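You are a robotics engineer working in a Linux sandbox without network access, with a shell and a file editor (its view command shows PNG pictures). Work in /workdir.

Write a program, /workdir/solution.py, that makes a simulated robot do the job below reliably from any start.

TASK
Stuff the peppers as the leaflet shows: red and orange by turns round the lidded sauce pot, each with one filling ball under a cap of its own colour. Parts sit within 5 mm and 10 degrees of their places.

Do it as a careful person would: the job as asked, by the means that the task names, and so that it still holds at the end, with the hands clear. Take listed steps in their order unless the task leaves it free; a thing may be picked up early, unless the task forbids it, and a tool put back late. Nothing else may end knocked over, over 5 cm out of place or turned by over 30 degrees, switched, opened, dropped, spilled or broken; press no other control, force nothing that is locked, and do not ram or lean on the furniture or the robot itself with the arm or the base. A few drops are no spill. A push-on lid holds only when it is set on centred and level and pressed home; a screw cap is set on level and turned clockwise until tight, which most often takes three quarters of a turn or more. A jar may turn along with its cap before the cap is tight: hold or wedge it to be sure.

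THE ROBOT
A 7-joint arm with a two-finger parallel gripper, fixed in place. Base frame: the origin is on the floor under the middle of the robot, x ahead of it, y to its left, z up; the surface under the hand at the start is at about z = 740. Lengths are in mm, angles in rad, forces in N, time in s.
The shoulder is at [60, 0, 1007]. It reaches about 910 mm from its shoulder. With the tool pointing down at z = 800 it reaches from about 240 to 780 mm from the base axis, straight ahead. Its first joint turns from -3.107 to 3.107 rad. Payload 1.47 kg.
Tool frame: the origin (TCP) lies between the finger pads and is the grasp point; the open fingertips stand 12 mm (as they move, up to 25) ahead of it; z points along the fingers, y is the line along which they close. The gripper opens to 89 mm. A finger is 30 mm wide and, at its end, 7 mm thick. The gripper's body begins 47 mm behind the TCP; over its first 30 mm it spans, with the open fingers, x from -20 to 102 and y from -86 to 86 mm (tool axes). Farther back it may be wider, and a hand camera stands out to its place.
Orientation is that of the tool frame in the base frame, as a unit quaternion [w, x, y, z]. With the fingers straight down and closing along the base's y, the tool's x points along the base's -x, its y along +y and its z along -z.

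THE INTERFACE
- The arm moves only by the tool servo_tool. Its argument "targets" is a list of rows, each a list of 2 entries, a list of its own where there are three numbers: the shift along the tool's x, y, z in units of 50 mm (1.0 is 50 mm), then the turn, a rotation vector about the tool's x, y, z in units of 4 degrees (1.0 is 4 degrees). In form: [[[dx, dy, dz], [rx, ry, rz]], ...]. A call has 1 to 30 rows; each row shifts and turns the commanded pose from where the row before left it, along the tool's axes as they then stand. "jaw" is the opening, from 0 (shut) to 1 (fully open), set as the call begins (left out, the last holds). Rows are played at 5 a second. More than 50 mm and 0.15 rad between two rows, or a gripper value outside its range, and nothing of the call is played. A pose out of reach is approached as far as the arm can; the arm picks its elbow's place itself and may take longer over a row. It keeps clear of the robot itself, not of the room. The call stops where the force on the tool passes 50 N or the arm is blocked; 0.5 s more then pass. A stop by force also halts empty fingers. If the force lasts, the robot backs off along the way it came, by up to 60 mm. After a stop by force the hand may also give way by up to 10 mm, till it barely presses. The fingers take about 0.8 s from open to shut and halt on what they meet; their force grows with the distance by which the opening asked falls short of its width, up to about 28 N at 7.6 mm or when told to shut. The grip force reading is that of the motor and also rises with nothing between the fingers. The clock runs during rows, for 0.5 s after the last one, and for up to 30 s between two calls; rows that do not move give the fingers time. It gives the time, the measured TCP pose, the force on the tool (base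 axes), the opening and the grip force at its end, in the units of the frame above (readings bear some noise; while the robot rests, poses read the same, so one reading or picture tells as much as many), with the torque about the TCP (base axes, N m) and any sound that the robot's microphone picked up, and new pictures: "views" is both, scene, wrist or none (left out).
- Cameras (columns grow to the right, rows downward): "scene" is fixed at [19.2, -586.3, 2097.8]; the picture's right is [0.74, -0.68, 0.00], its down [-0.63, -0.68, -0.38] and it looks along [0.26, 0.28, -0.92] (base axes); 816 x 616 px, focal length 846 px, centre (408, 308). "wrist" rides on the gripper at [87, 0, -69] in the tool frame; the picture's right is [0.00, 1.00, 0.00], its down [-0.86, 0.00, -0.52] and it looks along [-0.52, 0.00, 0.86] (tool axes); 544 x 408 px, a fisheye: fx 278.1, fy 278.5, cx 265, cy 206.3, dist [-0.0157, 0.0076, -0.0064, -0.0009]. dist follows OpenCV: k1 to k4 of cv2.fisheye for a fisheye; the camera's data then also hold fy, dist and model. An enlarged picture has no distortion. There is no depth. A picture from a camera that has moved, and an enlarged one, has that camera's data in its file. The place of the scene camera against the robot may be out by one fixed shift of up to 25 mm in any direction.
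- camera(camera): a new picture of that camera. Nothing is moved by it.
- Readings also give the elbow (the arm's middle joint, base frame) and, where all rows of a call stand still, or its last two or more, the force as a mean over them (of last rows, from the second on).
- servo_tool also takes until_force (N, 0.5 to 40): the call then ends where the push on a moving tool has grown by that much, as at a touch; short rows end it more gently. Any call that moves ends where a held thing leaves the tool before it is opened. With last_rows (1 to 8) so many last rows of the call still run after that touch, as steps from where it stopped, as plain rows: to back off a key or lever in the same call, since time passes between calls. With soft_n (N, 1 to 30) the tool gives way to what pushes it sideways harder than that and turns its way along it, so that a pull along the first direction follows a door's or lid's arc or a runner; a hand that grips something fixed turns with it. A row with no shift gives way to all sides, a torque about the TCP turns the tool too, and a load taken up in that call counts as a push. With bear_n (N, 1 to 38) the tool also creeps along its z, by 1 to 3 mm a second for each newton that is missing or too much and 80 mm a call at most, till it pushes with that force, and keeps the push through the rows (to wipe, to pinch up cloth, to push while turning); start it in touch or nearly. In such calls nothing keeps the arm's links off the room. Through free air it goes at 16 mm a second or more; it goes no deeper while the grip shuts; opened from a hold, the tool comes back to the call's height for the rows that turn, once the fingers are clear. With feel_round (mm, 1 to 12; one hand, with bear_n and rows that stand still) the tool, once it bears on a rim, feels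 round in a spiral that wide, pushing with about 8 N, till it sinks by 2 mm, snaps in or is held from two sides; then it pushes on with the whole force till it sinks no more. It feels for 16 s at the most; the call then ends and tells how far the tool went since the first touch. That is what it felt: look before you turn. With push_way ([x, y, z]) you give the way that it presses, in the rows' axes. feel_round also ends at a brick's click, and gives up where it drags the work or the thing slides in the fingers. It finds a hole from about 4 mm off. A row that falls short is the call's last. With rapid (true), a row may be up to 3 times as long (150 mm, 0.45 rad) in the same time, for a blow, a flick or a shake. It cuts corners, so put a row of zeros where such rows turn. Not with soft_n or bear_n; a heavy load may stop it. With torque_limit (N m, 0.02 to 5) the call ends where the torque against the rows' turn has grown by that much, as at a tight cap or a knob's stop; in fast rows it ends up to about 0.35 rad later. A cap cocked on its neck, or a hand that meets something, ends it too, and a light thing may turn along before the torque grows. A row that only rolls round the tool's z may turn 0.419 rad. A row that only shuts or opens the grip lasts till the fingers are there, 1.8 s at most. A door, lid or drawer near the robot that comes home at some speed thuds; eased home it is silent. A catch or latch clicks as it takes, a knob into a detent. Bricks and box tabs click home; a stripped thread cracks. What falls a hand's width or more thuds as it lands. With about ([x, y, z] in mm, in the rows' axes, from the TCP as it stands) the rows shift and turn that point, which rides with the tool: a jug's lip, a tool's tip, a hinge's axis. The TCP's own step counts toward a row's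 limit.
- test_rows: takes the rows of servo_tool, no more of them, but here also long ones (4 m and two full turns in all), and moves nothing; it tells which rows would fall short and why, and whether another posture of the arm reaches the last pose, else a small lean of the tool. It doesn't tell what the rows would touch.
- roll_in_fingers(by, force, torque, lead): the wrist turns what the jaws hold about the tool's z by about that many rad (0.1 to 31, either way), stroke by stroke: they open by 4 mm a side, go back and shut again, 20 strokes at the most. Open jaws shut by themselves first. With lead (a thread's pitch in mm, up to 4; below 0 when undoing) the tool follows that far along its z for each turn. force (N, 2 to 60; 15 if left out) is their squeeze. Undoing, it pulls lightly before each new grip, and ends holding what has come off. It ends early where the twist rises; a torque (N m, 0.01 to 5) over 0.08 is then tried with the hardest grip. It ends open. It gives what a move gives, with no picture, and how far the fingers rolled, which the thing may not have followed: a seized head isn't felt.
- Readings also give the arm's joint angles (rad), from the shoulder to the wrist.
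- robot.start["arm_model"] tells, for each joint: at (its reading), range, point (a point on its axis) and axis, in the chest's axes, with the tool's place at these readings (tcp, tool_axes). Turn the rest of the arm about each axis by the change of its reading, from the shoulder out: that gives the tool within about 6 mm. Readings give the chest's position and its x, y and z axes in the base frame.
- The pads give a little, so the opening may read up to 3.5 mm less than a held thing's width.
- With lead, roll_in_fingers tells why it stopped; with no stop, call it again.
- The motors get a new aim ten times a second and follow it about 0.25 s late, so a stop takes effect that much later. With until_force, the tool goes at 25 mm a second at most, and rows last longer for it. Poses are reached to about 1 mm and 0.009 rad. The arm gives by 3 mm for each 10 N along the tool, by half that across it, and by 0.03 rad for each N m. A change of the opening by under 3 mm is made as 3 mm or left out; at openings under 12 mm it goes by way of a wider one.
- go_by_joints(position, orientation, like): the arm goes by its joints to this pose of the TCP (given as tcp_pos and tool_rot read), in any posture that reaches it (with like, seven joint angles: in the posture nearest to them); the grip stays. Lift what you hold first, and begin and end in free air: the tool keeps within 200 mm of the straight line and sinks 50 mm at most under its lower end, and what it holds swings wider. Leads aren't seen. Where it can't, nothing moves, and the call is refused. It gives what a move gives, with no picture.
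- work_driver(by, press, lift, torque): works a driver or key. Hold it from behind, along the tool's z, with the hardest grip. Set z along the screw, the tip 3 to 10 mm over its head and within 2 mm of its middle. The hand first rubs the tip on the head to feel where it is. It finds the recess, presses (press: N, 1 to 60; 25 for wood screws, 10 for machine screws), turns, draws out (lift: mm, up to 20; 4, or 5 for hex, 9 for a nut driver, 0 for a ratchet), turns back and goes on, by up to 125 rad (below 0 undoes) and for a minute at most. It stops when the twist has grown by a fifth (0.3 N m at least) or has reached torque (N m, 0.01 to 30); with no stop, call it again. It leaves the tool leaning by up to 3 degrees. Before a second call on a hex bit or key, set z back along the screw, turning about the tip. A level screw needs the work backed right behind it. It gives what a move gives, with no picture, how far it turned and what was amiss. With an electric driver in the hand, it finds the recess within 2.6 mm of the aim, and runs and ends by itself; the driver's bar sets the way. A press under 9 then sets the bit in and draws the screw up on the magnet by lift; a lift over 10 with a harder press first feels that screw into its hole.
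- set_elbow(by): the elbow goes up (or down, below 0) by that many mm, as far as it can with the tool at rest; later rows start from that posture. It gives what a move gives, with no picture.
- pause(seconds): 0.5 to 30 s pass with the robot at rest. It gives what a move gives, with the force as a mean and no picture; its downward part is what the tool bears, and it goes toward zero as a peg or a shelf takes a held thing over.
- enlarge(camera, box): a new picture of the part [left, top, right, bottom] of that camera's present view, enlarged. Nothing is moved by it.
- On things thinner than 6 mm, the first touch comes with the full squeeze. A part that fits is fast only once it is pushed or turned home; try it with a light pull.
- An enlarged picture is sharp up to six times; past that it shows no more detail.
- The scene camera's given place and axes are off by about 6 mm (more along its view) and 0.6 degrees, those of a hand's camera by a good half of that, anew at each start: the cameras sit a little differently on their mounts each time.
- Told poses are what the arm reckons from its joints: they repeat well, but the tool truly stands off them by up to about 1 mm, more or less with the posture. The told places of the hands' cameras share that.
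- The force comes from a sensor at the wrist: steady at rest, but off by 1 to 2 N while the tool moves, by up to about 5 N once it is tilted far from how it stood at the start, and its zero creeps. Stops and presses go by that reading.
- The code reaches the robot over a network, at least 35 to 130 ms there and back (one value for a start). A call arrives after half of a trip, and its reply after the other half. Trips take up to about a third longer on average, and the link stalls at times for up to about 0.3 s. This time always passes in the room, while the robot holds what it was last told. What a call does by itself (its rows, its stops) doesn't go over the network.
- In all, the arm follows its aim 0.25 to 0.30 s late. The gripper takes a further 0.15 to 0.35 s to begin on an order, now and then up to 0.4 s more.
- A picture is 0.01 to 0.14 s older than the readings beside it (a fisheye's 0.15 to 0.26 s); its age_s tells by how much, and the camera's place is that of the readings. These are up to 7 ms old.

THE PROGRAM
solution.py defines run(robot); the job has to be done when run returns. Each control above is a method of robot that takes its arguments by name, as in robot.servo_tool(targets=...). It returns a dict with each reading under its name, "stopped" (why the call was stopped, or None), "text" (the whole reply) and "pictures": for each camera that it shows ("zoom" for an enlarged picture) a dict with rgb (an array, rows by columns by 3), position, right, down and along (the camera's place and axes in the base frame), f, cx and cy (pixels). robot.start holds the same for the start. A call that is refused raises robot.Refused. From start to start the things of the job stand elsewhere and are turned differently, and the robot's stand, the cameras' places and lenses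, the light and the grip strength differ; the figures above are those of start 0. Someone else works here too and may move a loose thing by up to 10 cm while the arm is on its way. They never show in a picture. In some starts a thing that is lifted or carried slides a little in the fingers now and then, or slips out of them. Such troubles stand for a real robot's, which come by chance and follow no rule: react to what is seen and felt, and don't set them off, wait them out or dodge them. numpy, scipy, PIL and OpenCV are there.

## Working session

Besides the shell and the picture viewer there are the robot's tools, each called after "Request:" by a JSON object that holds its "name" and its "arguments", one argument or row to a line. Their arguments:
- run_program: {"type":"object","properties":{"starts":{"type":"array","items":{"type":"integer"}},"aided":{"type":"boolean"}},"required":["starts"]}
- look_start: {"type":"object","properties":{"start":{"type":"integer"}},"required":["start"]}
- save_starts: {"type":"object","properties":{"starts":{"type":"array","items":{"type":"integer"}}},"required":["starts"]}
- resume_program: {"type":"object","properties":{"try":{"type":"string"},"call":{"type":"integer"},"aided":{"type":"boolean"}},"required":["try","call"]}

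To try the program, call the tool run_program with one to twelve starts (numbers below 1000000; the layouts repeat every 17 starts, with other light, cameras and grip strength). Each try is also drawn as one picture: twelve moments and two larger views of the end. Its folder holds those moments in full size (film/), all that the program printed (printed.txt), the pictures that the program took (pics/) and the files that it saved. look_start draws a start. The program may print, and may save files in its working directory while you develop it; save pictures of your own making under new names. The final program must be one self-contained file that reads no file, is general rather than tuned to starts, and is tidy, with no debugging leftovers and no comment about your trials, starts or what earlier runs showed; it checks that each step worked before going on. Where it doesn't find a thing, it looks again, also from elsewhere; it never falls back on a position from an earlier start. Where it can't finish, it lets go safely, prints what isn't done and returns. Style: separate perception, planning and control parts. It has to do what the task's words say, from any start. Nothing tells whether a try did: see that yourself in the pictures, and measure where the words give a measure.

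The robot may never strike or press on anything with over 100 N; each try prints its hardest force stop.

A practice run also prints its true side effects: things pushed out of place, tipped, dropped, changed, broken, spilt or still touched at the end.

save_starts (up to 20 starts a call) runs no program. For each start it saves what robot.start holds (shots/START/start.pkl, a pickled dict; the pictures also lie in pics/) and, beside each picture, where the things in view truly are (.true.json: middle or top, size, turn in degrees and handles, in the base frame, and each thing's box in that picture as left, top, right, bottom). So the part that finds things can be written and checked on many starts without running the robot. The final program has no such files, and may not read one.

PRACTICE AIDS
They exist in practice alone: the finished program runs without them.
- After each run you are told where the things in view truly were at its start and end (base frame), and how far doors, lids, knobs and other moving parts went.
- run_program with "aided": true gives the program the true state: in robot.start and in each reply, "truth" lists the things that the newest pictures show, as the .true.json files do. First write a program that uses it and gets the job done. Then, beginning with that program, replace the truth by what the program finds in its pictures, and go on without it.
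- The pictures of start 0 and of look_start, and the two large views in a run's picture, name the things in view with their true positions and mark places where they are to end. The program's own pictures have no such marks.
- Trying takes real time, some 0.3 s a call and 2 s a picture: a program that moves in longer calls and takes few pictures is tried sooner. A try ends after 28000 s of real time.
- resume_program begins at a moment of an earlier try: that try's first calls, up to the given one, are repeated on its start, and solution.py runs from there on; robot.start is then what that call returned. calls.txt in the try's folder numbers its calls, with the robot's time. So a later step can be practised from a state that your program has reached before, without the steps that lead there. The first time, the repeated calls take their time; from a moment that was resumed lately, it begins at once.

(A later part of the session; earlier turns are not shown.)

View /tmp/ends020.png

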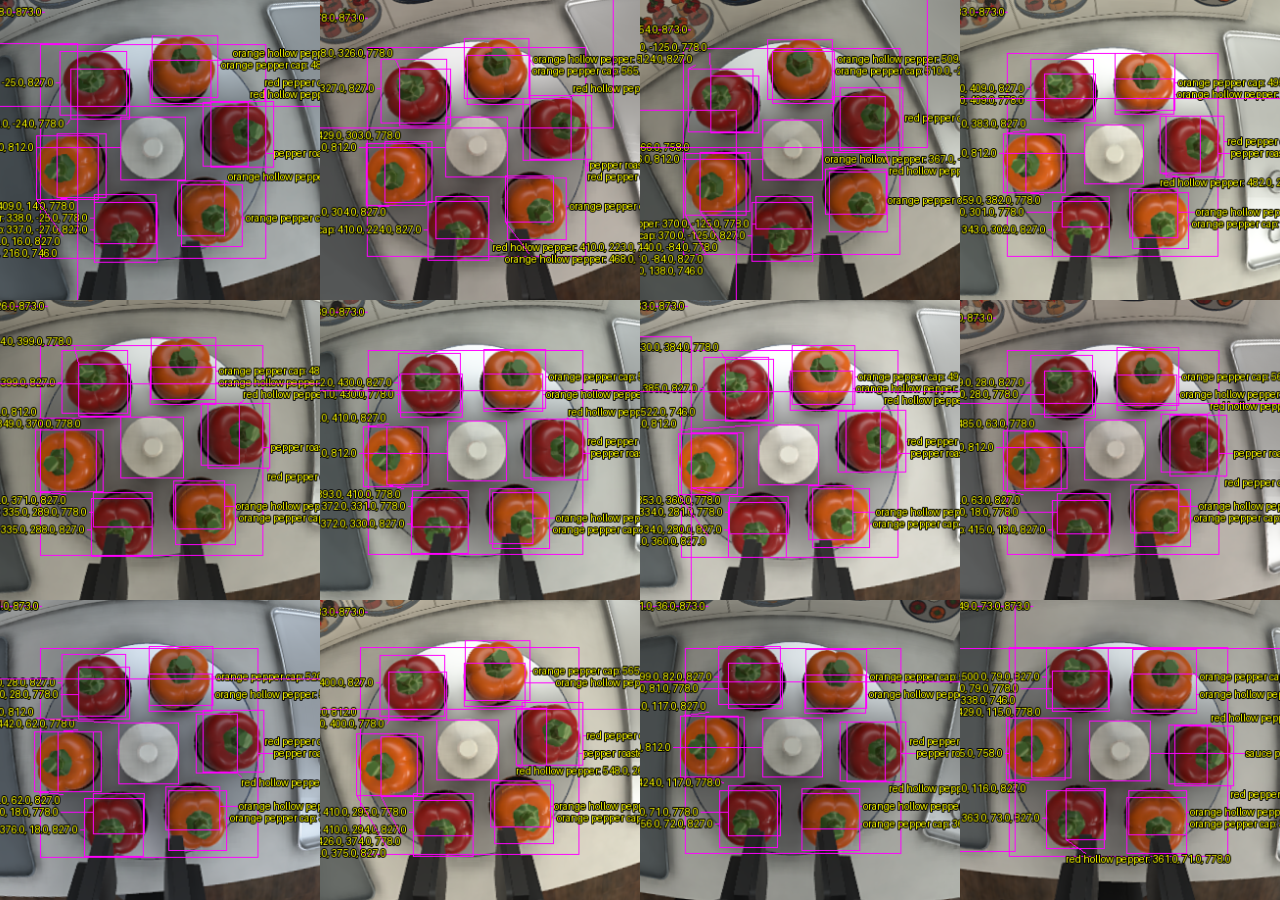

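```bash
cd /workdir && sed -n 520,1060p solution.py
```

```text
    normals: np.ndarray  # outward


def contours(view, shape, pose):
    traced = []
    for feature in shape.contours:
        points, shown = feature.trace(pose.local(view.camera.p))
        pixels = view.project(pose.place(points))
        tangent = np.roll(pixels, -1, 0) - np.roll(pixels, 1, 0)
        normals = unit(tangent[:, ::-1] * [1, -1])
        normals *= np.sign((normals * (pixels - pixels.mean(0))).sum())
        shown = shown & view.shows(pose.place(points))
        if shown.any():
            traced.append(Contour(feature.channel, points[shown], pixels[shown], normals[shown]))
    return traced


def nearby_edges(view, contour, reach):
    """For each contour point, the offset along its normal to the best edge, and if there is one."""
    steps = np.arange(-math.ceil(reach) - 1.5, math.ceil(reach) + 1.6, 0.5)
    profile = sample(view.channel(contour.channel),
                     contour.pixels[:, None] + contour.normals[:, None] * steps[:, None])
    fall = profile[:, :-2] - profile[:, 2:]
    if contour.channel == "any":
        fall = np.abs(fall)
    before, here, after = fall[:, :-2], fall[:, 1:-1], fall[:, 2:]
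    offsets = steps[2:-2]
    merit = np.sqrt(np.maximum(here, 0)) * np.exp(-0.5 * (offsets / reach) ** 2)
    merit *= (here >= before) & (here >= after) & (here > 1.0)
    pick = np.arange(len(merit)), merit.argmax(1)
    a, b, c = before[pick], here[pick], after[pick]
    fine = np.clip(0.25 * (a - c) / np.minimum(a - 2 * b + c, -1e-6), -0.5, 0.5)
    return offsets[pick[1]] + fine, merit[pick] > 0


def edge_matches(view, shape, pose, reach):
    """Contour points, the edge pixels found for them, their normals, and how many were in sight."""
    points, pixels, normals, shown = [np.zeros((0, 3))], [np.zeros((0, 2))], [np.zeros((0, 2))], 0
    for contour in contours(view, shape, pose):
        offsets, found = nearby_edges(view, contour, reach)
        points.append(contour.points[found])
        pixels.append((contour.pixels + contour.normals * offsets[:, None])[found])
        normals.append(contour.normals[found])
        shown += len(found)
    return np.vstack(points), np.vstack(pixels), np.vstack(normals), shown


def pixels_per_mm(view, point):
    return view.focal[0] / np.linalg.norm(point - view.camera.p)


def fit_shape(view, shape, guess, spread, axes=np.eye(3), reaches=(5, 3, 2, 1.2, 1.0)):
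    """Move a guessed pose until the shape's contours lie on the picture's edges."""
    middle = guess.place(UP * shape.height / 2)
    scale = pixels_per_mm(view, middle)

    def posed(change):
        return guess.turned(axes @ change[3:], middle).shifted(axes @ change[:3])

    def misfit(change):
        return ((view.project(posed(change).place(points)) - pixels) * normals).sum(1)

    change, probes = np.zeros(6), np.diag([0.1] * 3 + [0.002] * 3)
    for reach in reaches:
        reach = max(reach * scale, 2.0)
        points, pixels, normals, shown = edge_matches(view, shape, posed(change), reach)
        if len(points) < 12:
            return Fit(guess, 0.0, shown)
        error = misfit(change)
        slope = np.array([(misfit(change + d) - error) / d.sum() for d in probes]).T
        step = np.zeros(6)
        for _ in range(6):
            weight = 0.25 / (1 + ((error + slope @ step) / (0.3 * reach)) ** 2)
            step = -np.linalg.solve(slope.T * weight @ slope + np.diag(spread ** -2.0),
                                    slope.T @ (weight * error) + change / spread ** 2)
        change = change + step
    off = np.abs(misfit(change)) / max(1.0, shape.roughness * scale)
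    return Fit(posed(change), (off < 1).sum() / shown, shown, np.exp(-off ** 2).sum() / shown)


def refit(view, shape, guess, spread):
    """As fit_shape, for a guess that may be good already and is then not to be led astray."""
    fits = [fit_shape(view, shape, guess, spread), fit_shape(view, shape, guess, spread, reaches=(2.5, 1.5, 1.0))]
    return max(fits, key=lambda f: f.merit)


def fit_any_yaw(view, shape, guess, spread):
    """As fit_shape, for a part whose lobes may point any way."""
    fit = fit_shape(view, shape, guess, spread)
    if not shape.lobed:
        return fit
    pose = fit.pose
    turned = [pose @ Pose.upright((0, 0, 0), a) for a in np.arange(0, QUARTER, QUARTER / 4)]
    fits = [fit_shape(view, shape, p, spread, reaches=(2.5, 2, 1.5, 1.0)) for p in turned]
    return max(fits, key=lambda f: f.merit)


def best_of(view, shape, guess, candidates, keep):
    """Of many poses near a guess, those whose contours lie on the strongest edges."""
    R = np.array([c.R for c in candidates])
    p = np.array([c.p for c in candidates])
    score = np.zeros(len(candidates))
    gap = max(1.5, 1.5 * pixels_per_mm(view, guess.p))
    for contour in contours(view, shape, guess):
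        pixels = view.project(np.einsum("cij,nj->cni", R, contour.points) + p[:, None])
        image = view.channel(contour.channel)
        fall = sample(image, pixels - gap * contour.normals) - sample(image, pixels + gap * contour.normals)
        score += ramp(np.abs(fall) if contour.channel == "any" else fall, 0, 8).sum(1)
    return [candidates[i] for i in np.argsort(-score)[:keep]]


def fit_held(view, shape, guess):
    """Where a held part is now. The freer an explanation is, the better it has to fit."""
    closing = view.tool.R[:, 1]
    axes = np.column_stack([np.cross(closing, -UP), closing, -UP])
    pinch = view.tool.place(UP * 12)
    sunk = [guess.shifted(-UP * z) for z in np.arange(-12, 19, 1.5)]
    slid = [pose.shifted(axes[:, 0] * x) for pose in sunk for x in np.arange(-12, 13, 2.0)]
    swung = [pose.turned(closing * a, pinch) for pose in slid[::2] for a in np.radians(np.arange(-32, 33, 8))]
    ways = [([guess], CENTRED, 0.0), (sunk, SUNK, 0.08), (slid, SLID, 0.22), (swung, SWUNG, 0.32)]
    fits = [(fit_shape(view, shape, pose, spread, axes, reaches=(2.5, 1.5, 1.0)), doubt)
            for poses, spread, doubt in ways for pose in best_of(view, shape, guess, poses, keep=3)]
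    return max(fits, key=lambda pair: pair[0].merit - pair[1])[0]


class Grip:
    """A part in the fingers, and its pose in the tool frame."""

    def __init__(self, view, part):
        self.part = part
        closing = part.pose.R.T @ view.tool.R[:, 1]
        shapes = [part.shape.squashed(closing, share) for share in np.arange(0, 0.125, 0.015)]
        fits = [fit_shape(view, shape, part.pose, SHIFTED, reaches=(4, 2, 1.2, 1.0)) for shape in shapes]
        fit, self.shape = max(zip(fits, shapes), key=lambda pair: pair[0].merit)
        self.seen = fit.support >= 0.3
        self.pose = view.tool.inverse() @ fit.pose

    def check(self, view):
        """Follow the part if it has slid."""
        fit = fit_held(view, self.shape, view.tool @ self.pose)
        self.seen = fit.support >= 0.35
        if self.seen:
            self.pose = view.tool.inverse() @ fit.pose


# ======================================================================================
# Perception: finding the roaster and the parts
# ======================================================================================

def pot_score(top):
    rim = top.ring(top.light, 26) - top.ring(top.light, 21)
    pale = top.ring(ramp(top.redness, 0.12, 0.06), 26)
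    sauce = top.smooth(ramp(top.redness, 0.08, 0.2), 9)
    return top.all_round(ramp(rim, 0.1, 0.4) * pale, 26) * ramp(sauce, 0.25, 0.5)


def lid_score(top):
    light = top.smooth(top.light, 0.8)
    step = np.abs(top.ring(light, 27) - top.ring(light, 31))
    bumps = np.abs(top.ring(light, 26) - top.ring(light, 22))
    pale = top.smooth(ramp(np.abs(top.warmth), 0.2, 0.12) * ramp(top.light, 4.9, 5.3), 9)
    return top.all_round(ramp(step - bumps, 0.0, 0.08), 29) * ramp(pale, 0.7, 0.9)


def pepper_score(top):
    red = np.log(top.r + 10)
    rim = top.ring(red, 26) - top.ring(red, 20)
    stemless = ramp(top.smooth(top.green, 8), 0.2, 0.08)
    return top.all_round(ramp(rim, 0.05, 0.3) * top.ring(top.vivid, 26), 26) * stemless


def ball_score(top):
    grain = top.smooth(np.abs(top.light - top.smooth(top.light, 3)), 6)
    brown = top.smooth(top.brown, 2)
    fills = np.minimum(top.ring(brown, 7), top.ring(brown, 15))
    return top.all_round(ramp(fills - top.ring(brown, 27), 0.1, 0.6), 15) * ramp(grain, 0.015, 0.035)


def cap_score(top):
    body = top.all_round(top.ring(top.vivid, 20), 20)
    return ramp(body, 0, 0.85) * ramp(top.smooth(top.green, 6), 0.1, 0.75)


# shape: score map, height of the plane it is made on, least score, least support of the fit
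DETECTORS = {POT: (pot_score, 56, 0.5, 0.6), LID: (lid_score, 9, 0.65, 0.55),
             PEPPER: (pepper_score, 66, 0.45, 0.5), BALL: (ball_score, 21, 0.65, 0.55),
             CAP: (cap_score, 22, 0.45, 0.45)}


def found(fit, shape):
    return fit.support >= DETECTORS[shape][3] and fit.shown >= 24


def colour_of(view, shape, pose):
    if not shape.lobed:
        return ""
    band = pose.place(circle(26, 66) if shape is PEPPER else circle(21, 20))
    c = Colours(sample(view.rgb, view.project(band)[None])[0])
    yellowness = (c.g - c.b) / np.maximum(c.r - c.b, 1)
    counts = (c.vivid > 0.5) & view.shows(band)
    return "orange" if counts.any() and np.median(yellowness[counts]) > 0.2 else "red"


def holds_ball(view, pepper):
    """Whether the top of a filling ball shows in a pepper's mouth."""
    top = pepper.place(np.vstack([circle(r, PEPPER_BOTTOM + 40, count=24) for r in (3, 6, 9)]))
    return Colours(sample(view.rgb, view.project(top)[None])).brown.mean() > 0.65


def find_upright(view, shape, middle, span, floor):
    """The parts of one shape that stand on a level floor within `span` of a point."""
    scorer, height, least_score, _ = DETECTORS[shape]
    top = TopView(view, middle, span + 35, floor + height)
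    things = []
    for peak in top.peaks(scorer(top), least_score, 1.4 * shape.radius):
        fit = fit_any_yaw(view, shape, Pose(peak - UP * height), STANDING)
        if found(fit, shape) and fit.shown >= 40:
            things.append(Thing(shape, colour_of(view, shape, fit.pose), fit.pose))
    return things


def agreed_on(sightings):
    """Of (view, thing) pairs, the things that a second view puts in the same place."""
    things = []
    for view, thing in sorted(sightings, key=lambda pair: apart(pair[0].camera.p, pair[1].pose.p)):
        confirmed = any(other.kind == thing.kind and apart(other.pose.p, thing.pose.p) < 9
                        and np.linalg.norm(second.camera.p - view.camera.p) > 40 for second, other in sightings)
        if confirmed and all(apart(t.pose.p, thing.pose.p) > 30 for t in things):
            things.append(thing)
    return things


def follow_parts(view, part, loose, placed, span, floor):
    """Bring a part and its loose neighbours up to date from a view; tell whether the part is in it."""
    centre = part.pose.p
    near = [t for t in loose if apart(t.pose.p, centre) < span]
    seen = [s for shape in {t.shape for t in near} for s in find_upright(view, shape, centre, span, floor)
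            if all(apart(s.pose.p, t.pose.p) > 25 for t in placed)]
    strays = []
    for sighting in seen:
        same = [t for t in loose if t.kind == sighting.kind and apart(t.pose.p, sighting.pose.p) < 15]
        if same:
            same[0].pose = sighting.pose
            near = [t for t in near if t is not same[0]]
        else:
            strays.append(sighting)
    for thing in sorted(near, key=lambda t: t is not part):
        moved = [s for s in strays if s.kind == thing.kind and apart(s.pose.p, thing.pose.p) < span]
        if moved:
            thing.pose = moved[0].pose
            strays.remove(moved[0])
            near.remove(thing)
    return part not in near


def fit_on_floor(view, part, floors):
    """Refit a part that was seen from above, on the floor that keeps it nearest to that place."""
    fits = [refit(view, part.shape, part.pose.at_height(z), STANDING) for z in floors]
    return min(fits, key=lambda fit: apart(fit.pose.p, part.pose.p) + 0.3 * abs(fit.pose.p[2] - floors[0]))


def find_roaster(view, middle, span, table):
    """The roaster's rough pose, from six dark or filled holes in a pale plate; None if not seen."""
    top = TopView(view, middle, span + ROASTER_RADIUS, table + PLATE_TOP)
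    pale = top.smooth(np.log(np.minimum(top.r, top.b) + 10), 2)
    hole = top.all_round(ramp(top.ring(pale, 38) - top.ring(pale, 23), 0.1, 0.5), 30)
    best = (0.5, None)
    for yaw in np.arange(0, SLOT_ANGLE, math.radians(3)):
        frame = Pose.upright((0, 0, 0), yaw)
        score = np.mean([top.shift(hole, frame.place(hole_middle(s))) for s in range(SLOTS)], 0)
        if score.max() > best[0]:
            peak = top.points[np.unravel_index(score.argmax(), score.shape)]
            best = (score.max(), frame.shifted(peak - UP * PLATE_TOP))
    return best[1]


def calibrate(views, roaster):
    """The hand camera's true seat, the roaster's pose and the fit's support, from views of it."""
    # the seat's shift and turn, the roaster's shift and turn, the edges' blur in pixels
    prior = np.array([6, 6, 6, 0.02, 0.02, 0.02, 100, 100, 1.0, 1.0])

    def posed(x):
        return Pose.upright((roaster.p[0] + x[6], roaster.p[1] + x[7], TABLE_Z), roaster.yaw + x[8])

    def misfits(x):
        errors = []
        for view, (points, pixels, normals, _) in zip(views, matches):
            view.remount(x[:6])
            errors.append(((view.project(posed(x).place(points)) - pixels) * normals).sum(1) - x[9])
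        return errors

    x = np.zeros(len(prior))
    for reach in (14, 8, 4, 2.5, 2):
        for view in views:
            view.remount(x[:6])
        matches = [edge_matches(view, EMPTY_ROASTER, posed(x), reach) for view in views]
        x = least_squares(lambda y: np.concatenate(misfits(y) + [y / prior]), x, x_scale=prior,
                          loss="cauchy", f_scale=0.2 * reach).x
    support = min((np.abs(e) < 1).sum() / max(m[3], 100) for e, m in zip(misfits(x), matches))
    return x[:6], posed(x), support


# ======================================================================================
# Planning
# ======================================================================================

SHOULDER = np.array([60.0, 0.0, 1007.0])
WRIST_BEHIND_TCP = 247.0     # the last elbow-side joint lies so far behind the TCP ...
WRIST_OFFSET = 76.0          # ... and so far off the tool's axis
USABLE_REACH = 632.0         # from the shoulder to that joint
CAMERA_AHEAD = 86.0          # the hand camera's offset along the tool's x
CLEAR_Z = TABLE_Z + 135.0    # nothing in the roaster stands this high
APPROACH_GAP = 14.0          # the jaws open so much wider than the part
RELEASE_GAP = 11.0
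MOST_SWIVEL = math.radians(110)
MOST_OFFSET = {POT: 3.0, LID: 4.0, PEPPER: 2.5, BALL: math.inf, CAP: 3.8}
MOST_TWIST = math.radians(5)


@dataclass(frozen=True)
class Step:
    shape: Shape
    colour: str = ""
    slot: int = None

    def __str__(self):
        where = "the middle" if self.slot is None else f"place {self.slot + 1}"
        return f"{self.colour} {self.shape.name} in {where}".strip()


def slot_colour(slot):
    """As in the leaflet's view from above, counted anticlockwise from the reader's right."""
    return "orange" if slot % 2 else "red"


def leaflet_steps():
    slots = range(SLOTS)
    return ([Step(POT), Step(LID)]
            + [Step(PEPPER, slot_colour(s), s) for s in slots]
            + [Step(BALL, "", s) for s in slots]
            + [Step(CAP, slot_colour(s), s) for s in slots])


def base_of(step):
    """The step that puts in what this step's part goes on or into; None for the roaster itself."""
    if step.shape is LID:
        return Step(POT)
    return Step(PEPPER, slot_colour(step.slot), step.slot) if step.shape in (BALL, CAP) else None


class Table:
    """What is known: the roaster, the parts that are in it, and those that still stand about."""

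    def __init__(self, roaster):
        self.roaster = roaster
        self.loose = []
        self.placed = {}

    def move_roaster(self, pose):
        for thing in self.placed.values():
            thing.pose = pose @ self.roaster.inverse() @ thing.pose
        self.roaster = pose

    def take(self, thing):
        self.loose = [t for t in self.loose if t is not thing]
        self.placed = {step: t for step, t in self.placed.items() if t is not thing}

    def empty_holes(self):
        filled = {step.slot for step in self.placed}
        return roaster_shape([slot for slot in (None, *range(SLOTS)) if slot not in filled])

    def assembly(self, *but):
        """The roaster and the topmost part in each of its holes, but for some holes, as one shape."""
        shape = self.empty_holes()
        tops = {step.slot: t for step, t in self.placed.items() if step.shape is not BALL and step.slot not in but}
        for thing in tops.values():
            inside = self.roaster.inverse() @ thing.pose
            shape.contours += [Mapped(c, inside.R, inside.p) for c in thing.shape.contours]
        return shape

    def others(self, *but):
        return [t for t in self.loose + list(self.placed.values()) if t not in but]

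    def around(self, point, *but):
        return [t for t in self.others(*but) if apart(t.middle, point) < 150]

    def beside_roaster(self, point):
        """Whether a point is on the part of the table where things stand about, short of the leaflet."""
        x, y, _ = self.roaster.local(point)
        return math.hypot(x, y) > ROASTER_RADIUS and abs(x) < 650 and -280 < y < 230

    def twist(self, pose):
        """How far a lobed part is turned from the roaster's axes."""
        return wrap(pose.yaw - self.roaster.yaw, QUARTER)

    def seat(self, step):
        """Where a step's part is to be let go. A cap shares what twist its pepper has."""
        if base_of(step) is None:
            return self.roaster @ Pose(hole_middle(step.slot) + UP * ROASTER_FLOOR)
        base = self.placed[base_of(step)]
        sunk = BALL.tips_at if step.shape is BALL else step.shape.plug
        return base.pose @ Pose.upright(UP * (base.shape.height - sunk), -self.twist(base.pose) / 2)

    def offset(self, step):
        """How far a placed part is off the axis of its hole."""
        return (self.placed[step].pose.p - self.roaster.place(hole_middle(step.slot))) * [1, 1, 0]

    def sits_true(self, step):
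        """Whether a placed part is so well within the tolerance that what goes on it can be too."""
        twist = wrap(self.placed[step].pose.yaw - self.seat(step).yaw, QUARTER) if step.shape.lobed else 0.0
        return np.linalg.norm(self.offset(step)) < MOST_OFFSET[step.shape] and abs(twist) < MOST_TWIST


def entry_depth(shape):
    """How far a part goes down between first being able to touch its seat and resting on it."""
    return BALL.tips_at if shape is BALL else shape.plug or PLATE_TOP - ROASTER_FLOOR


def nearest_turn(pose, yaw, period):
    """The pose, turned about its axis by whole periods to come closest to a yaw."""
    return pose @ Pose.upright((0, 0, 0), yaw + wrap(pose.yaw - yaw, period) - pose.yaw)


def readers_right(roaster, things):
    """The direction in which the things are laid out along the table, to the robot's right."""
    right = compass(outward(roaster.p) - QUARTER)
    if len(things) < 6:
        return bearing(right)
    spread = np.array([t.pose.p[:2] for t in things])
    along = np.linalg.svd(spread - spread.mean(0))[2][0]
    return bearing(along if along @ right[:2] > 0 else -along)


def outward(point):
    return bearing(point - SHOULDER)


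def hand_pose(tcp, heading, lean=0.0):
    """Fingers down, the camera's side toward `heading`, the fingertips swung that way by `lean`."""
    return Pose(tcp, turn(UP * heading) @ np.diag([1.0, -1, -1]) @ turn([0, lean, 0]))


def heading_of(tool):
    return bearing(tool.R[:, 1]) + QUARTER


def swivel(tool):
    """How far the wrist is rolled from its middle, where the camera's side points outward."""
    return wrap(heading_of(tool) - outward(tool.p))


def in_reach(tool):
    arm = tool.p - WRIST_BEHIND_TCP * tool.axis - SHOULDER
    axial = arm @ tool.axis
    return math.hypot(axial, np.linalg.norm(arm - axial * tool.axis) - WRIST_OFFSET) < USABLE_REACH


def lookout(point, distance, heading=None, slant=0.0):
    """A hand pose whose camera sees a point from so far, `slant` off the vertical."""
    heading = outward(point) if heading is None else heading
    eye = point + distance * (UP * math.cos(slant) + compass(heading) * math.sin(slant))
    for lean in np.radians(np.arange(20, 46, 5)) - slant:
        hand = hand_pose((0, 0, 0), heading, lean)
        hand = hand.shifted(eye - hand.place([CAMERA_AHEAD, 0, -70]))
        if in_reach(hand):
            return hand
    while not in_reach(hand) and apart(hand.p, SHOULDER) > 300:
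        hand = hand.shifted(-20 * compass(outward(hand.p)))
    return hand


def hand_outline(opening):
    """Points on the outside of the hand, in the tool frame."""
    half, tip = opening / 2, fingertip(opening)
    bars = [(FINGER_HALF_WIDTH, half, tip), (FINGER_HALF_WIDTH, half + PAD_THICKNESS, tip),
            (11, half + KNUCKLE_THICKNESS, tip - KNUCKLE_SETBACK), (19, half + 22, tip - 42),
            (20, half + 42, tip - 55), (20, 86, -47)]
    points = [(x * k, y * side, z) for x, y, z in bars for k in (-1, -0.5, 0, 0.5, 1) for side in (-1, 1)]
    return np.array(points + [(x, y, -47) for x in (50, 102) for y in (-40, 0, 40)])


def clearance(tool, opening, obstacles):
    points = tool.place(hand_outline(opening))
    return min((thing.distance(points).min() for thing in obstacles), default=50.0)


def grasp_pose(thing, heading, lean):
    """The hand round a part's axis, its lowest fingertip corner at the part's grip height."""
    shape = thing.shape
    hand = hand_pose((0, 0, 0), heading, lean)
    hand = hand.turned(np.cross(UP, thing.pose.axis), hand.p) if thing.pose.tilt > 0.05 else hand
    tips = thing.pose.place(UP * (shape.tips_at + 0.8 * FINGER_HALF_WIDTH * math.sin(lean)))
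    return hand.shifted(tips - hand.axis * fingertip(shape.grip_width))


def place_options(shape, seat, grip):
    """The poses of the hand that put a part, held in this grip, on its seat."""
    period = QUARTER if shape.lobed else math.radians(15)
    return [seat @ Pose.upright((0, 0, 0), a) @ grip.inverse() for a in np.arange(0, 2 * math.pi, period)]


def pose_cost(tool, opening, obstacles, lift):
    if abs(swivel(tool)) > MOST_SWIVEL or not (in_reach(tool) and in_reach(tool.shifted(UP * lift))):
        return math.inf
    return abs(swivel(tool)) + 0.03 * max(0.0, 12 - clearance(tool, opening, obstacles)) ** 2


def best_placing(shape, seat, grip, obstacles):
    """The cheapest hand pose for setting the part down, and its cost."""
    options = place_options(shape, seat, grip)
    costs = [pose_cost(o, shape.grip_width + RELEASE_GAP, obstacles, 130) for o in options]
    return options[int(np.argmin(costs))], min(costs)


def best_grasp(thing, seat, near_part, near_seat):
    """The grasp with room for the fingers both where the part stands and at its seat."""
    shape = thing.shape
    for lean in np.radians(np.arange(0, 41, 4)):
        best = (math.inf, None)
        for offset in np.radians(np.arange(-90, 91, 7.5)):
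            grasp = grasp_pose(thing, outward(thing.pose.p) + offset, lean)
            cost = pose_cost(grasp, shape.grip_width + APPROACH_GAP, near_part, 130)
            if cost < best[0]:
                cost += best_placing(shape, seat, grasp.inverse() @ thing.pose, near_seat)[1]
                best = min(best, (cost, grasp), key=lambda pair: pair[0])
        if best[1] is not None:
            return best[1]
    return None


# ======================================================================================
# Control
# ======================================================================================

ROW_SHIFT = 50.0                 # the units of a servo row
ROW_TURN = math.radians(4)
MOST_ROWS = 30
STILL = [[0.0, 0.0, 0.0], [0.0, 0.0, 0.0]]
TRAVEL_PACE = 40.0               # mm a row
CARRY_PACE = 28.0
TURN_PACE = 0.13                 # rad a row
```

```bash
cd /workdir && sed -n 1060,1560p solution.py
```

```text
TURN_PACE = 0.13                 # rad a row
TOUCH_FORCE = 4.0
SQUEEZE = 9.0                    # the jaws are told to shut so far under a part's width


class Setback(Exception):
    """A step didn't go as planned; it may be tried again."""


class Lost(Setback):
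    """The held part has left the fingers."""


class Missing(Setback):
    """A part isn't to be found anywhere."""


class Stuck(Setback):
    """The arm didn't get where it was sent."""


def row_between(here, there):
    step = here.inverse() @ there
    return [(step.p / ROW_SHIFT).tolist(), (turn_vector(step.R) / ROW_TURN).tolist()]


class Arm:
    """Moves the hand through poses in the base frame, and checks that it got there."""

    def __init__(self, robot):
        self.robot = robot
        self.note(robot.start)

    def note(self, reply):
        w, x, y, z = reply["tool_rot"]
        self.reply = reply
        self.pose = Pose(reply["tcp_pos"], Rotation.from_quat([x, y, z, w]).as_matrix())
        self.opening = reply["opening"]
        self.joints = reply["joint angles"]

    def call(self, control, **arguments):
        """Use one of the robot's controls; tell why it was stopped, if it was."""
        try:
            self.note(getattr(self.robot, control)(**arguments))
        except self.robot.Refused as refusal:
            raise Stuck(f"a move was refused ({refusal})")
        stopped = self.reply["stopped"]
        if stopped and "left the tool" in stopped:
            raise Lost("it slipped out of the fingers")
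        return stopped

    def rows_through(self, waypoints, pace):
        """Eased straight legs; the wrist always rolls the way that keeps it off its stops."""
        rows, start = [], self.pose
        rolled = wrap(swivel(start) + self.joints[6]) - self.joints[6]
        for goal in waypoints:
            spin = swivel(goal) - rolled + wrap(outward(goal.p) - outward(start.p))
            tip = turn_vector((turn(UP * spin) @ start.R).T @ goal.R)
            length = max(np.linalg.norm(goal.p - start.p) / pace,
                         (abs(spin) + np.linalg.norm(tip)) / TURN_PACE)
            speeds = np.ones(max(1, math.ceil(length)))
            if length > 1.5:
                speeds = np.r_[0.35, 0.7, np.ones(max(0, math.ceil(length - 2.1))), 0.7, 0.35]
            here = start
            for share in np.cumsum(speeds) / speeds.sum():
                there = Pose(start.p + share * (goal.p - start.p),
                             turn(UP * spin * share) @ start.R @ turn(tip * share))
                rows.append(row_between(here, there))
                here = there
            start, rolled = goal, swivel(goal)
        return rows

    def play(self, rows, opening=None, look=False, **options):
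        """Play rows; tell why they were stopped, if they were."""
        if opening is not None:
            options["jaw"] = float(np.clip(opening / FULL_OPENING, 0, 1))
        for first in range(0, len(rows), MOST_ROWS):
            if look and first + MOST_ROWS >= len(rows):
                options["views"] = "wrist"
            stopped = self.call("servo_tool", targets=rows[first:first + MOST_ROWS], **options)
            if stopped:
                return stopped
        return None

    def off(self, goal):
        return np.linalg.norm(self.pose.p - goal.p), np.linalg.norm(turn_vector(self.pose.R.T @ goal.R))

    def move(self, *waypoints, pace=TRAVEL_PACE, within=4.0, opening=None, look=False):
        """Go through free air, and correct until the last pose is met within so many mm."""
        goal = waypoints[-1]
        for _ in range(3):
            stopped = self.play(self.rows_through(waypoints, pace) + [STILL], opening, look)
            shift, twist = self.off(goal)
            if stopped or shift > 25 or twist > 0.15:
                raise Stuck(f"the arm didn't get where it was sent ({stopped or 'it fell short'})")
            if shift < within and twist < 0.02:
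                return
            waypoints = [goal]
        if shift > max(within, 3.0):
            raise Stuck("the arm doesn't settle where it was sent")

    def travel(self, goal, clear, **options):
        """Up to a clear height, across, and down to a pose."""
        waypoints = [goal.at_height(clear), goal] if goal.p[2] < clear - 2 else [goal]
        if self.pose.p[2] < clear - 2 and apart(self.pose.p, goal.p) > 5:
            waypoints.insert(0, self.pose.at_height(clear))
        self.move(*waypoints, **options)

    def feel(self, goal, beyond=0.0, look=False):
        """Go slowly to a pose and, more slowly, so far below it; tell whether anything was touched."""
        slow = goal.shifted(UP * 3)
        count = max(1, math.ceil(np.linalg.norm(slow.p - self.pose.p) / 4))
        turning = turn_vector(self.pose.R.T @ goal.R)
        path = [Pose(self.pose.p + (slow.p - self.pose.p) * k / count,
                     self.pose.R @ turn(turning * min(1, 2 * k / count))) for k in range(1, count + 1)]
        path += [goal.shifted(UP * z) for z in np.arange(1.5, -beyond - 0.1, -1.5)]
        rows = [row_between(a, b) for a, b in zip([self.pose] + path, path)]
        return bool(self.play(rows, look=look, until_force=TOUCH_FORCE))

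    def set_jaws(self, opening, look=False):
        self.play([STILL] * 4, opening, look)

    @property
    def wound_up(self):
        """Whether the first joint has drifted so far that it may run into its stop."""
        return abs(self.joints[0] - outward(self.pose.p)) > 1.2

    def unwind(self, goal):
        """Rise as far as possible, and go to a high pose with the elbow up and the wrist unrolled."""
        lifted = self.pose.at_height(max(self.pose.p[2], CLEAR_Z + 40))
        drawn_in = -max(0.0, apart(lifted.p, SHOULDER) - 480) * compass(outward(lifted.p))
        self.play(self.rows_through([lifted, lifted.at_height(goal.p[2]).shifted(drawn_in)], CARRY_PACE))
        if self.pose.p[2] < CLEAR_Z:
            raise Stuck("the arm can't rise")
        x, y, z, w = Rotation.from_matrix(goal.R).as_quat()
        like = [outward(goal.p), 0.0, 0.0, 1.8, 0.0, 1.2, -swivel(goal)]
        with suppress(Stuck):
            self.call("go_by_joints", position=goal.p.tolist(), orientation=[w, x, y, z], like=like)
        if max(np.array(self.off(goal)) / [4.0, 0.02]) > 1:
            self.move(goal)

    def picture(self):
        """The hand camera's picture at the present pose."""
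        if "wrist" not in (self.reply.get("pictures") or {}):
            self.reply = dict(self.reply, pictures=self.robot.camera(camera="wrist")["pictures"])
        return self.reply["pictures"]["wrist"]


# ======================================================================================
# The job
# ======================================================================================

ROUNDS = 9                       # of placing and checking, for one step
MOVED_AT_MOST = 125.0            # a loose thing is looked for so far round its last place
FLOORS = (TABLE_Z + TRAY_FLOOR, TABLE_Z)
# Bearing round the roaster (degrees), distance, slant (degrees):
CALIBRATION_VIEWS = [(-80, 230, 20), (-40, 280, 0), (0, 190, 30), (40, 300, 10), (85, 210, 20)]
# Where the camera looks for loose parts, in the roaster's frame:
SURVEY_SPOTS = [(-390, 70), (-360, -60), (-240, 0), (240, 0), (360, -60), (390, 70)]
SEARCH_SPOTS = [(x, y) for x in (-460, -320, -180, 180, 320, 460) for y in (-70, 70)]
# A part counts as seated if it touches down less than so far over its seat:
SEATED_WITHIN = {POT: 8, LID: 4, PEPPER: 8, BALL: 12, CAP: 4}
# Trim of the aim, along and across the hand's heading:
AIM = {PEPPER: (0.8, 0, 0), CAP: (0.7, 0.4, 0)}


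class Cook:
    """Does the leaflet's steps: joins perception, planning and control."""

    def __init__(self, robot):
        self.arm = Arm(robot)
        self.gains = colour_gains(self.arm.picture()["rgb"])
        self.mount = np.zeros(6)
        self.table = None
        self.grip = None
        self.origin = None       # where the part of the present step stood

    # ---- looking ----

    def look(self):
        return View(self.arm.picture(), self.arm.pose, self.arm.opening, self.gains, self.mount)

    def go(self, goal, **options):
        """Travel with the fingers, and whatever they hold, above everything on the table."""
        below = fingertip(0) + 5
        if self.grip is None:
            return self.arm.travel(goal, CLEAR_Z + below, **options)
        below = max(below, -(goal.R @ self.grip.pose.p)[2] + 5)
        return self.arm.travel(goal, CLEAR_Z + below, pace=CARRY_PACE, **options)

    def look_from(self, pose, opening=None):
        self.go(pose, look=True, within=10, opening=opening)
        return self.look()

    def find_and_measure_roaster(self):
        """Find the roaster, and use its holes to calibrate the hand camera."""
        for direction in (0.25, 0.7, -0.3, 0.25):
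            spot = SHOULDER * [1, 1, 0] + 470 * compass(direction) + UP * TABLE_Z
            self.arm.unwind(lookout(spot, 470))
            self.gains = colour_gains(self.arm.picture()["rgb"])
            view = self.look()
            roaster = find_roaster(view, spot, 400, TABLE_Z)
            if roaster is None:
                continue
            roaster = fit_shape(view, EMPTY_ROASTER, roaster, STANDING).pose
            top = roaster.place(UP * PLATE_TOP)
            views = [self.look_from(lookout(top, distance, outward(top) + math.radians(side), math.radians(slant)))
                     for side, distance, slant in CALIBRATION_VIEWS]
            mount, roaster, support = calibrate(views, roaster)
            if support > 0.5:
                self.mount = mount
                self.table = Table(nearest_turn(roaster, outward(roaster.p) - QUARTER, SLOT_ANGLE))
                return
        raise Setback("the roaster wasn't found")

    def follow_roaster(self, view, shape):
        """Refit the roaster, so that it and whatever else is measured in this view agree."""
        fit = refit(view, shape, self.table.roaster, SHIFTED)
        if fit.support > 0.5:
            self.table.move_roaster(fit.pose)
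        return fit.support > 0.5

    def find_roaster_again(self):
        """Look for the roaster round its last place, in case it was moved."""
        table = self.table
        view = self.look_from(lookout(table.roaster.p, 400))
        if self.grip:
            view = view.behind([Thing(self.grip.part.shape, "", view.tool @ self.grip.pose)])
        roaster = find_roaster(view, table.roaster.p, MOVED_AT_MOST, TABLE_Z)
        if roaster is not None:
            roaster = nearest_turn(roaster, table.roaster.yaw, SLOT_ANGLE)
            fit = fit_shape(view, table.assembly(), roaster, STANDING, reaches=(10, 7, 5, 3, 2, 1.2))
            if fit.support > 0.33:
                table.move_roaster(fit.pose)

    def sightings(self, spot, distance, span, shapes):
        """Look down on a spot; (view, thing) pairs for what stands within `span` of it."""
        view = self.look_from(lookout(spot, distance, slant=0.1), FULL_OPENING)
        return [(view, thing) for shape in shapes for thing in find_upright(view, shape, spot, span, FLOORS[0])
                if self.table.beside_roaster(thing.pose.p)]

    def survey(self, spots, distance, shapes):
        """List the loose parts of these shapes: those that two views put in the same place."""
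        table, seen = self.table, []
        for x, y in spots:
            seen += self.sightings(table.roaster.place([x, y, 0]), distance, 280, shapes)
        for _, thing in list(seen):
            if all(apart(thing.pose.p, sure.pose.p) > 30 for sure in agreed_on(seen)):
                seen += self.sightings(thing.pose.p, distance - 55, 20, [thing.shape])
        table.loose = [t for t in table.loose if t.shape not in shapes] + agreed_on(seen)

    def prepare(self):
        """Find out where everything is, and which of the roaster's holes is the leaflet's first."""
        for _ in range(3):
            with suppress(Stuck):
                self.find_and_measure_roaster()
                self.survey(SURVEY_SPOTS, 330, list(DETECTORS))
                table = self.table
                table.roaster = nearest_turn(table.roaster, readers_right(table.roaster, table.loose), SLOT_ANGLE)
                return
        raise Stuck("the arm can't look round the table")

    # ---- picking up ----

    def plan_grasp(self, part, step):
        seat = self.table.seat(step)
        grasp = best_grasp(part, seat, self.table.around(part.middle, part),
                           self.table.around(seat.p, part, self.table.placed.get(base_of(step))))
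        if grasp is None:
            raise Setback("it is out of reach")
        return grasp

    def find_part(self, step):
        """Choose a part for the step, and see from straight above that it is there."""
        table = self.table
        for search in (None, (SURVEY_SPOTS, 330), (SEARCH_SPOTS, 260)):
            if search:
                self.survey(*search, [step.shape])
            for _ in range(2 * SLOTS):
                fitting = [t for t in table.loose if t.kind == (step.shape, step.colour)]
                if not fitting:
                    break
                part = min(fitting, key=lambda t: (t.misses // 2, apart(t.pose.p, table.roaster.p)))
                before = part.pose.p
                above = lookout(before, 265, heading_of(self.plan_grasp(part, step)))
                view = self.look_from(above, step.shape.grip_width + APPROACH_GAP)
                if not follow_parts(view, part, table.loose, table.placed.values(), MOVED_AT_MOST, FLOORS[0]):
                    table.loose.remove(part)
                elif apart(part.pose.p, before) < 25:
                    return part
        raise Missing(f"nothing was found standing upright for the {step}")

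    def pick_up(self, part, step):
        """Look closely at a part, grip it, and see how it sits in the fingers."""
        arm, shape = self.arm, step.shape
        rise = UP * (shape.height - shape.tips_at + 20)
        part.misses += 1
        grasp = self.plan_grasp(part, step)
        self.go(grasp.shifted(rise), look=True, opening=shape.grip_width + APPROACH_GAP)
        view = self.look().behind(self.table.around(part.middle, part))
        fit = fit_on_floor(view, part, FLOORS if part in self.table.loose else [part.pose.p[2]])
        if not found(fit, shape) or apart(fit.pose.p, part.pose.p) > 8:
            raise Setback("it isn't where it was a moment ago")
        grasp = grasp.shifted(fit.pose.p - part.pose.p)
        part.pose = fit.pose
        if apart(arm.pose.p, grasp.p) > 2:
            arm.move(grasp.shifted(rise), within=2)
        if arm.feel(grasp) and arm.pose.p[2] > grasp.p[2] + 3:
            raise Setback("the fingers met something on the way down")
        arm.set_jaws(shape.grip_width - SQUEEZE, look=True)
        grip = Grip(self.look().behind(self.table.around(part.middle, part)), part)
        if not (grip.seen and -4.5 < arm.opening - shape.grip_width < 4):
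            arm.set_jaws(shape.grip_width + APPROACH_GAP)
            raise Setback("the fingers didn't close on it")
        if part in self.table.loose:
            self.origin = part.pose
        self.grip, part.misses = grip, 0
        self.table.take(part)

    # ---- setting down ----

    def check_grip(self):
        """See that the part is still held, and how; returns the view, with that part as a screen."""
        view, part = self.look(), self.grip.part
        if self.arm.opening < part.shape.grip_width - SQUEEZE + 1.5:
            raise Lost("it is no longer in the fingers")
        if part.shape is not BALL:
            self.grip.check(view)
        part.pose = view.tool @ self.grip.pose
        return view.behind([part])

    def check_seat(self, view, step):
        """Refit what the part goes into or onto; tell whether that is where it was."""
        table = self.table
        base = table.placed.get(base_of(step))
        if base is None:
            return self.follow_roaster(view.behind(table.around(table.roaster.p)), table.empty_holes())
        inside = table.placed.get(Step(BALL, "", step.slot))
        fit = fit_shape(view.behind(table.around(base.middle, base, inside)), base.shape, base.pose, SHIFTED)
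        if found(fit, base.shape):
            base.pose = fit.pose
        return found(fit, base.shape)

    def plan_placing(self, step):
        seat = self.table.seat(step)
        goal, cost = best_placing(step.shape, seat, self.grip.pose,
                                  self.table.around(seat.p, self.table.placed.get(base_of(step))))
        if cost == math.inf:
            raise Setback("its seat can't be reached in this grip")
        return goal

    def over(self, goal):
        """A pose above and behind a placing pose, from which the camera sees past the held part."""
        foot = goal.place(self.grip.pose.p)
        return goal.shifted(UP * (CLEAR_Z + 5 - foot[2]) - 35 * compass(heading_of(goal)))

    def let_go(self, pose):
        """Open the fingers round the held part, which now stands at this pose, and draw them off."""
        part, self.grip = self.grip.part, None
        part.pose = pose
        self.arm.set_jaws(part.shape.grip_width + RELEASE_GAP)
        self.arm.move(self.arm.pose.shifted(UP * (part.shape.height - part.shape.tips_at + 10)))

    def set_down(self, step, nudge):
        """Carry the held part over its seat, sight both in one picture, and lower it till it touches."""
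        arm, shape = self.arm, step.shape
        self.go(self.over(self.plan_placing(step)), look=True)
        if not self.check_seat(self.check_grip(), step):
            self.find_roaster_again()
            self.go(self.over(self.plan_placing(step)), look=True)
            if not self.check_seat(self.check_grip(), step):
                raise Setback("its seat isn't seen")
        rise = UP * (entry_depth(shape) + 9)
        for _ in range(3):
            self.go(self.plan_placing(step).shifted(rise), look=True)
            self.check_seat(self.check_grip(), step)
            seat = self.table.seat(step)
            goal = min(place_options(shape, seat, self.grip.pose), key=lambda pose: arm.off(pose)[1])
            goal = goal.shifted(nudge + turn(UP * heading_of(goal)) @ AIM.get(shape, np.zeros(3)))
            if apart(arm.pose.p, goal.p) > 1.0:
                arm.move(goal.shifted(rise), pace=10, within=1.5)
            if arm.feel(goal, beyond=10) and arm.pose.p[2] - goal.p[2] < SEATED_WITHIN[shape]:
                self.table.placed[step] = self.grip.part
                return self.let_go(seat)
            arm.move(arm.pose.at_height(goal.p[2] + rise[2]), pace=10)
        raise Setback("it doesn't go into its seat")

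    def put_back(self):
        """Set the held part down where it stood."""
        part, table = self.grip.part, self.table
        goal, _ = best_placing(part.shape, self.origin, self.grip.pose, table.around(self.origin.p))
        self.go(goal.shifted(UP * 75))
        self.arm.feel(goal, beyond=25)
        table.loose.append(part)
        self.let_go((self.arm.pose @ self.grip.pose).at_height(self.origin.p[2]))

    # ---- checking and recovering ----

    def seen_on_seat(self, view, step):
        """Whether a step's part shows on its seat; its pose is brought up to date."""
        table = self.table
        part, base = table.placed[step], table.placed.get(base_of(step))
        if step.shape is BALL:
            part.pose = base.pose @ Pose(UP * PEPPER_BOTTOM)
            return holds_ball(view, base.pose)
        self.follow_roaster(view.behind([part]), table.assembly(step.slot))
        inside = table.placed.get(Step(BALL, "", step.slot))
        view = view.behind(table.around(part.middle, part, base, inside))
        fit = fit_any_yaw(view, step.shape, table.seat(step), STANDING)
        if found(fit, step.shape):
            part.pose = fit.pose
        return found(fit, step.shape) and colour_of(view, step.shape, fit.pose) == step.colour

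    def check_placed(self, step):
        """See from straight above that the part is there; tell whether it sits true."""
        table = self.table
        foot, heading = table.seat(step).at_height(TABLE_Z).p, heading_of(self.arm.pose)
        for distance, towards in ((265, heading), (300, outward(foot) - 0.6), (240, outward(foot) + 0.6)):
            if self.seen_on_seat(self.look_from(lookout(foot, distance, towards)), step):
                return table.sits_true(step)
        del table.placed[step]
        raise Lost("it isn't on its seat")

    def recover(self, trouble, step):
        """After a setback, get to a state from which a step can begin: the hand empty and free."""
        if isinstance(trouble, Lost):
            below, seat = Pose(self.arm.pose.at_height(FLOORS[0]).p), self.table.seat(step)
            if self.grip and apart(below.p, seat.p) < 50:    # it may have fallen into its seat
                self.table.placed[step] = Thing(step.shape, step.colour, seat)
            else:
                self.table.loose.append(Thing(step.shape, step.colour, below, misses=-2))
            self.grip = None
        if isinstance(trouble, Stuck):
            self.straighten()
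        if self.grip:
            self.put_back()

    def straighten(self):
        self.arm.unwind(lookout(self.table.roaster.p, 470))

    def do(self, step):
        """Do one step, if need be again and again; tell whether its part was then seen to sit true."""
        table, trouble, nudge = self.table, None, np.zeros(3)
        for _ in range(ROUNDS):
            try:
                if trouble:
                    self.recover(trouble, step)
                elif self.arm.wound_up:
                    self.straighten()
                trouble = None
                if step in table.placed:
                    if self.check_placed(step):
                        return True
                    print(f"{step}: it doesn't sit true")
                    nudge = np.clip(nudge - 0.3 * table.offset(step), -1.2, 1.2)
                self.pick_up(table.placed.get(step) or self.find_part(step), step)
                self.set_down(step, nudge)
            except Missing:
                raise
            except Setback as setback:
                trouble = setback
                print(f"{step}: {trouble}")
        if step not in table.placed:
            raise trouble
        return False

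    def withdraw(self):
        """Set down anything that is still held, and take the hand out of the way."""
        for _ in range(2):
            with suppress(Setback):
                if self.grip:
                    self.put_back()
                return self.look_from(lookout(self.table.roaster.p, 330))
            with suppress(Setback):
                self.straighten()
        return self.look()


def run(robot):
    cook, todo, doubtful = Cook(robot), leaflet_steps(), []
    try:
        cook.prepare()
        while todo:
            if not cook.do(todo[0]):
                doubtful.append(todo[0])
            todo.pop(0)
    except Setback as trouble:
        print(f"Stopped: {trouble}.")
    if cook.table:
        view = cook.withdraw()
        doubtful += [step for step in cook.table.placed
                     if step.shape in (LID, CAP) and step not in doubtful and not cook.seen_on_seat(view, step)]
    for steps, verdict in ((todo, "Not done"), (doubtful, "Not seen to sit true")):
        if steps:
            print(f"{verdict}: {'; '.join(map(str, steps))}.")
    if not todo and not doubtful:
        print("Done: the pot is lidded and the six peppers are stuffed and capped.")
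```

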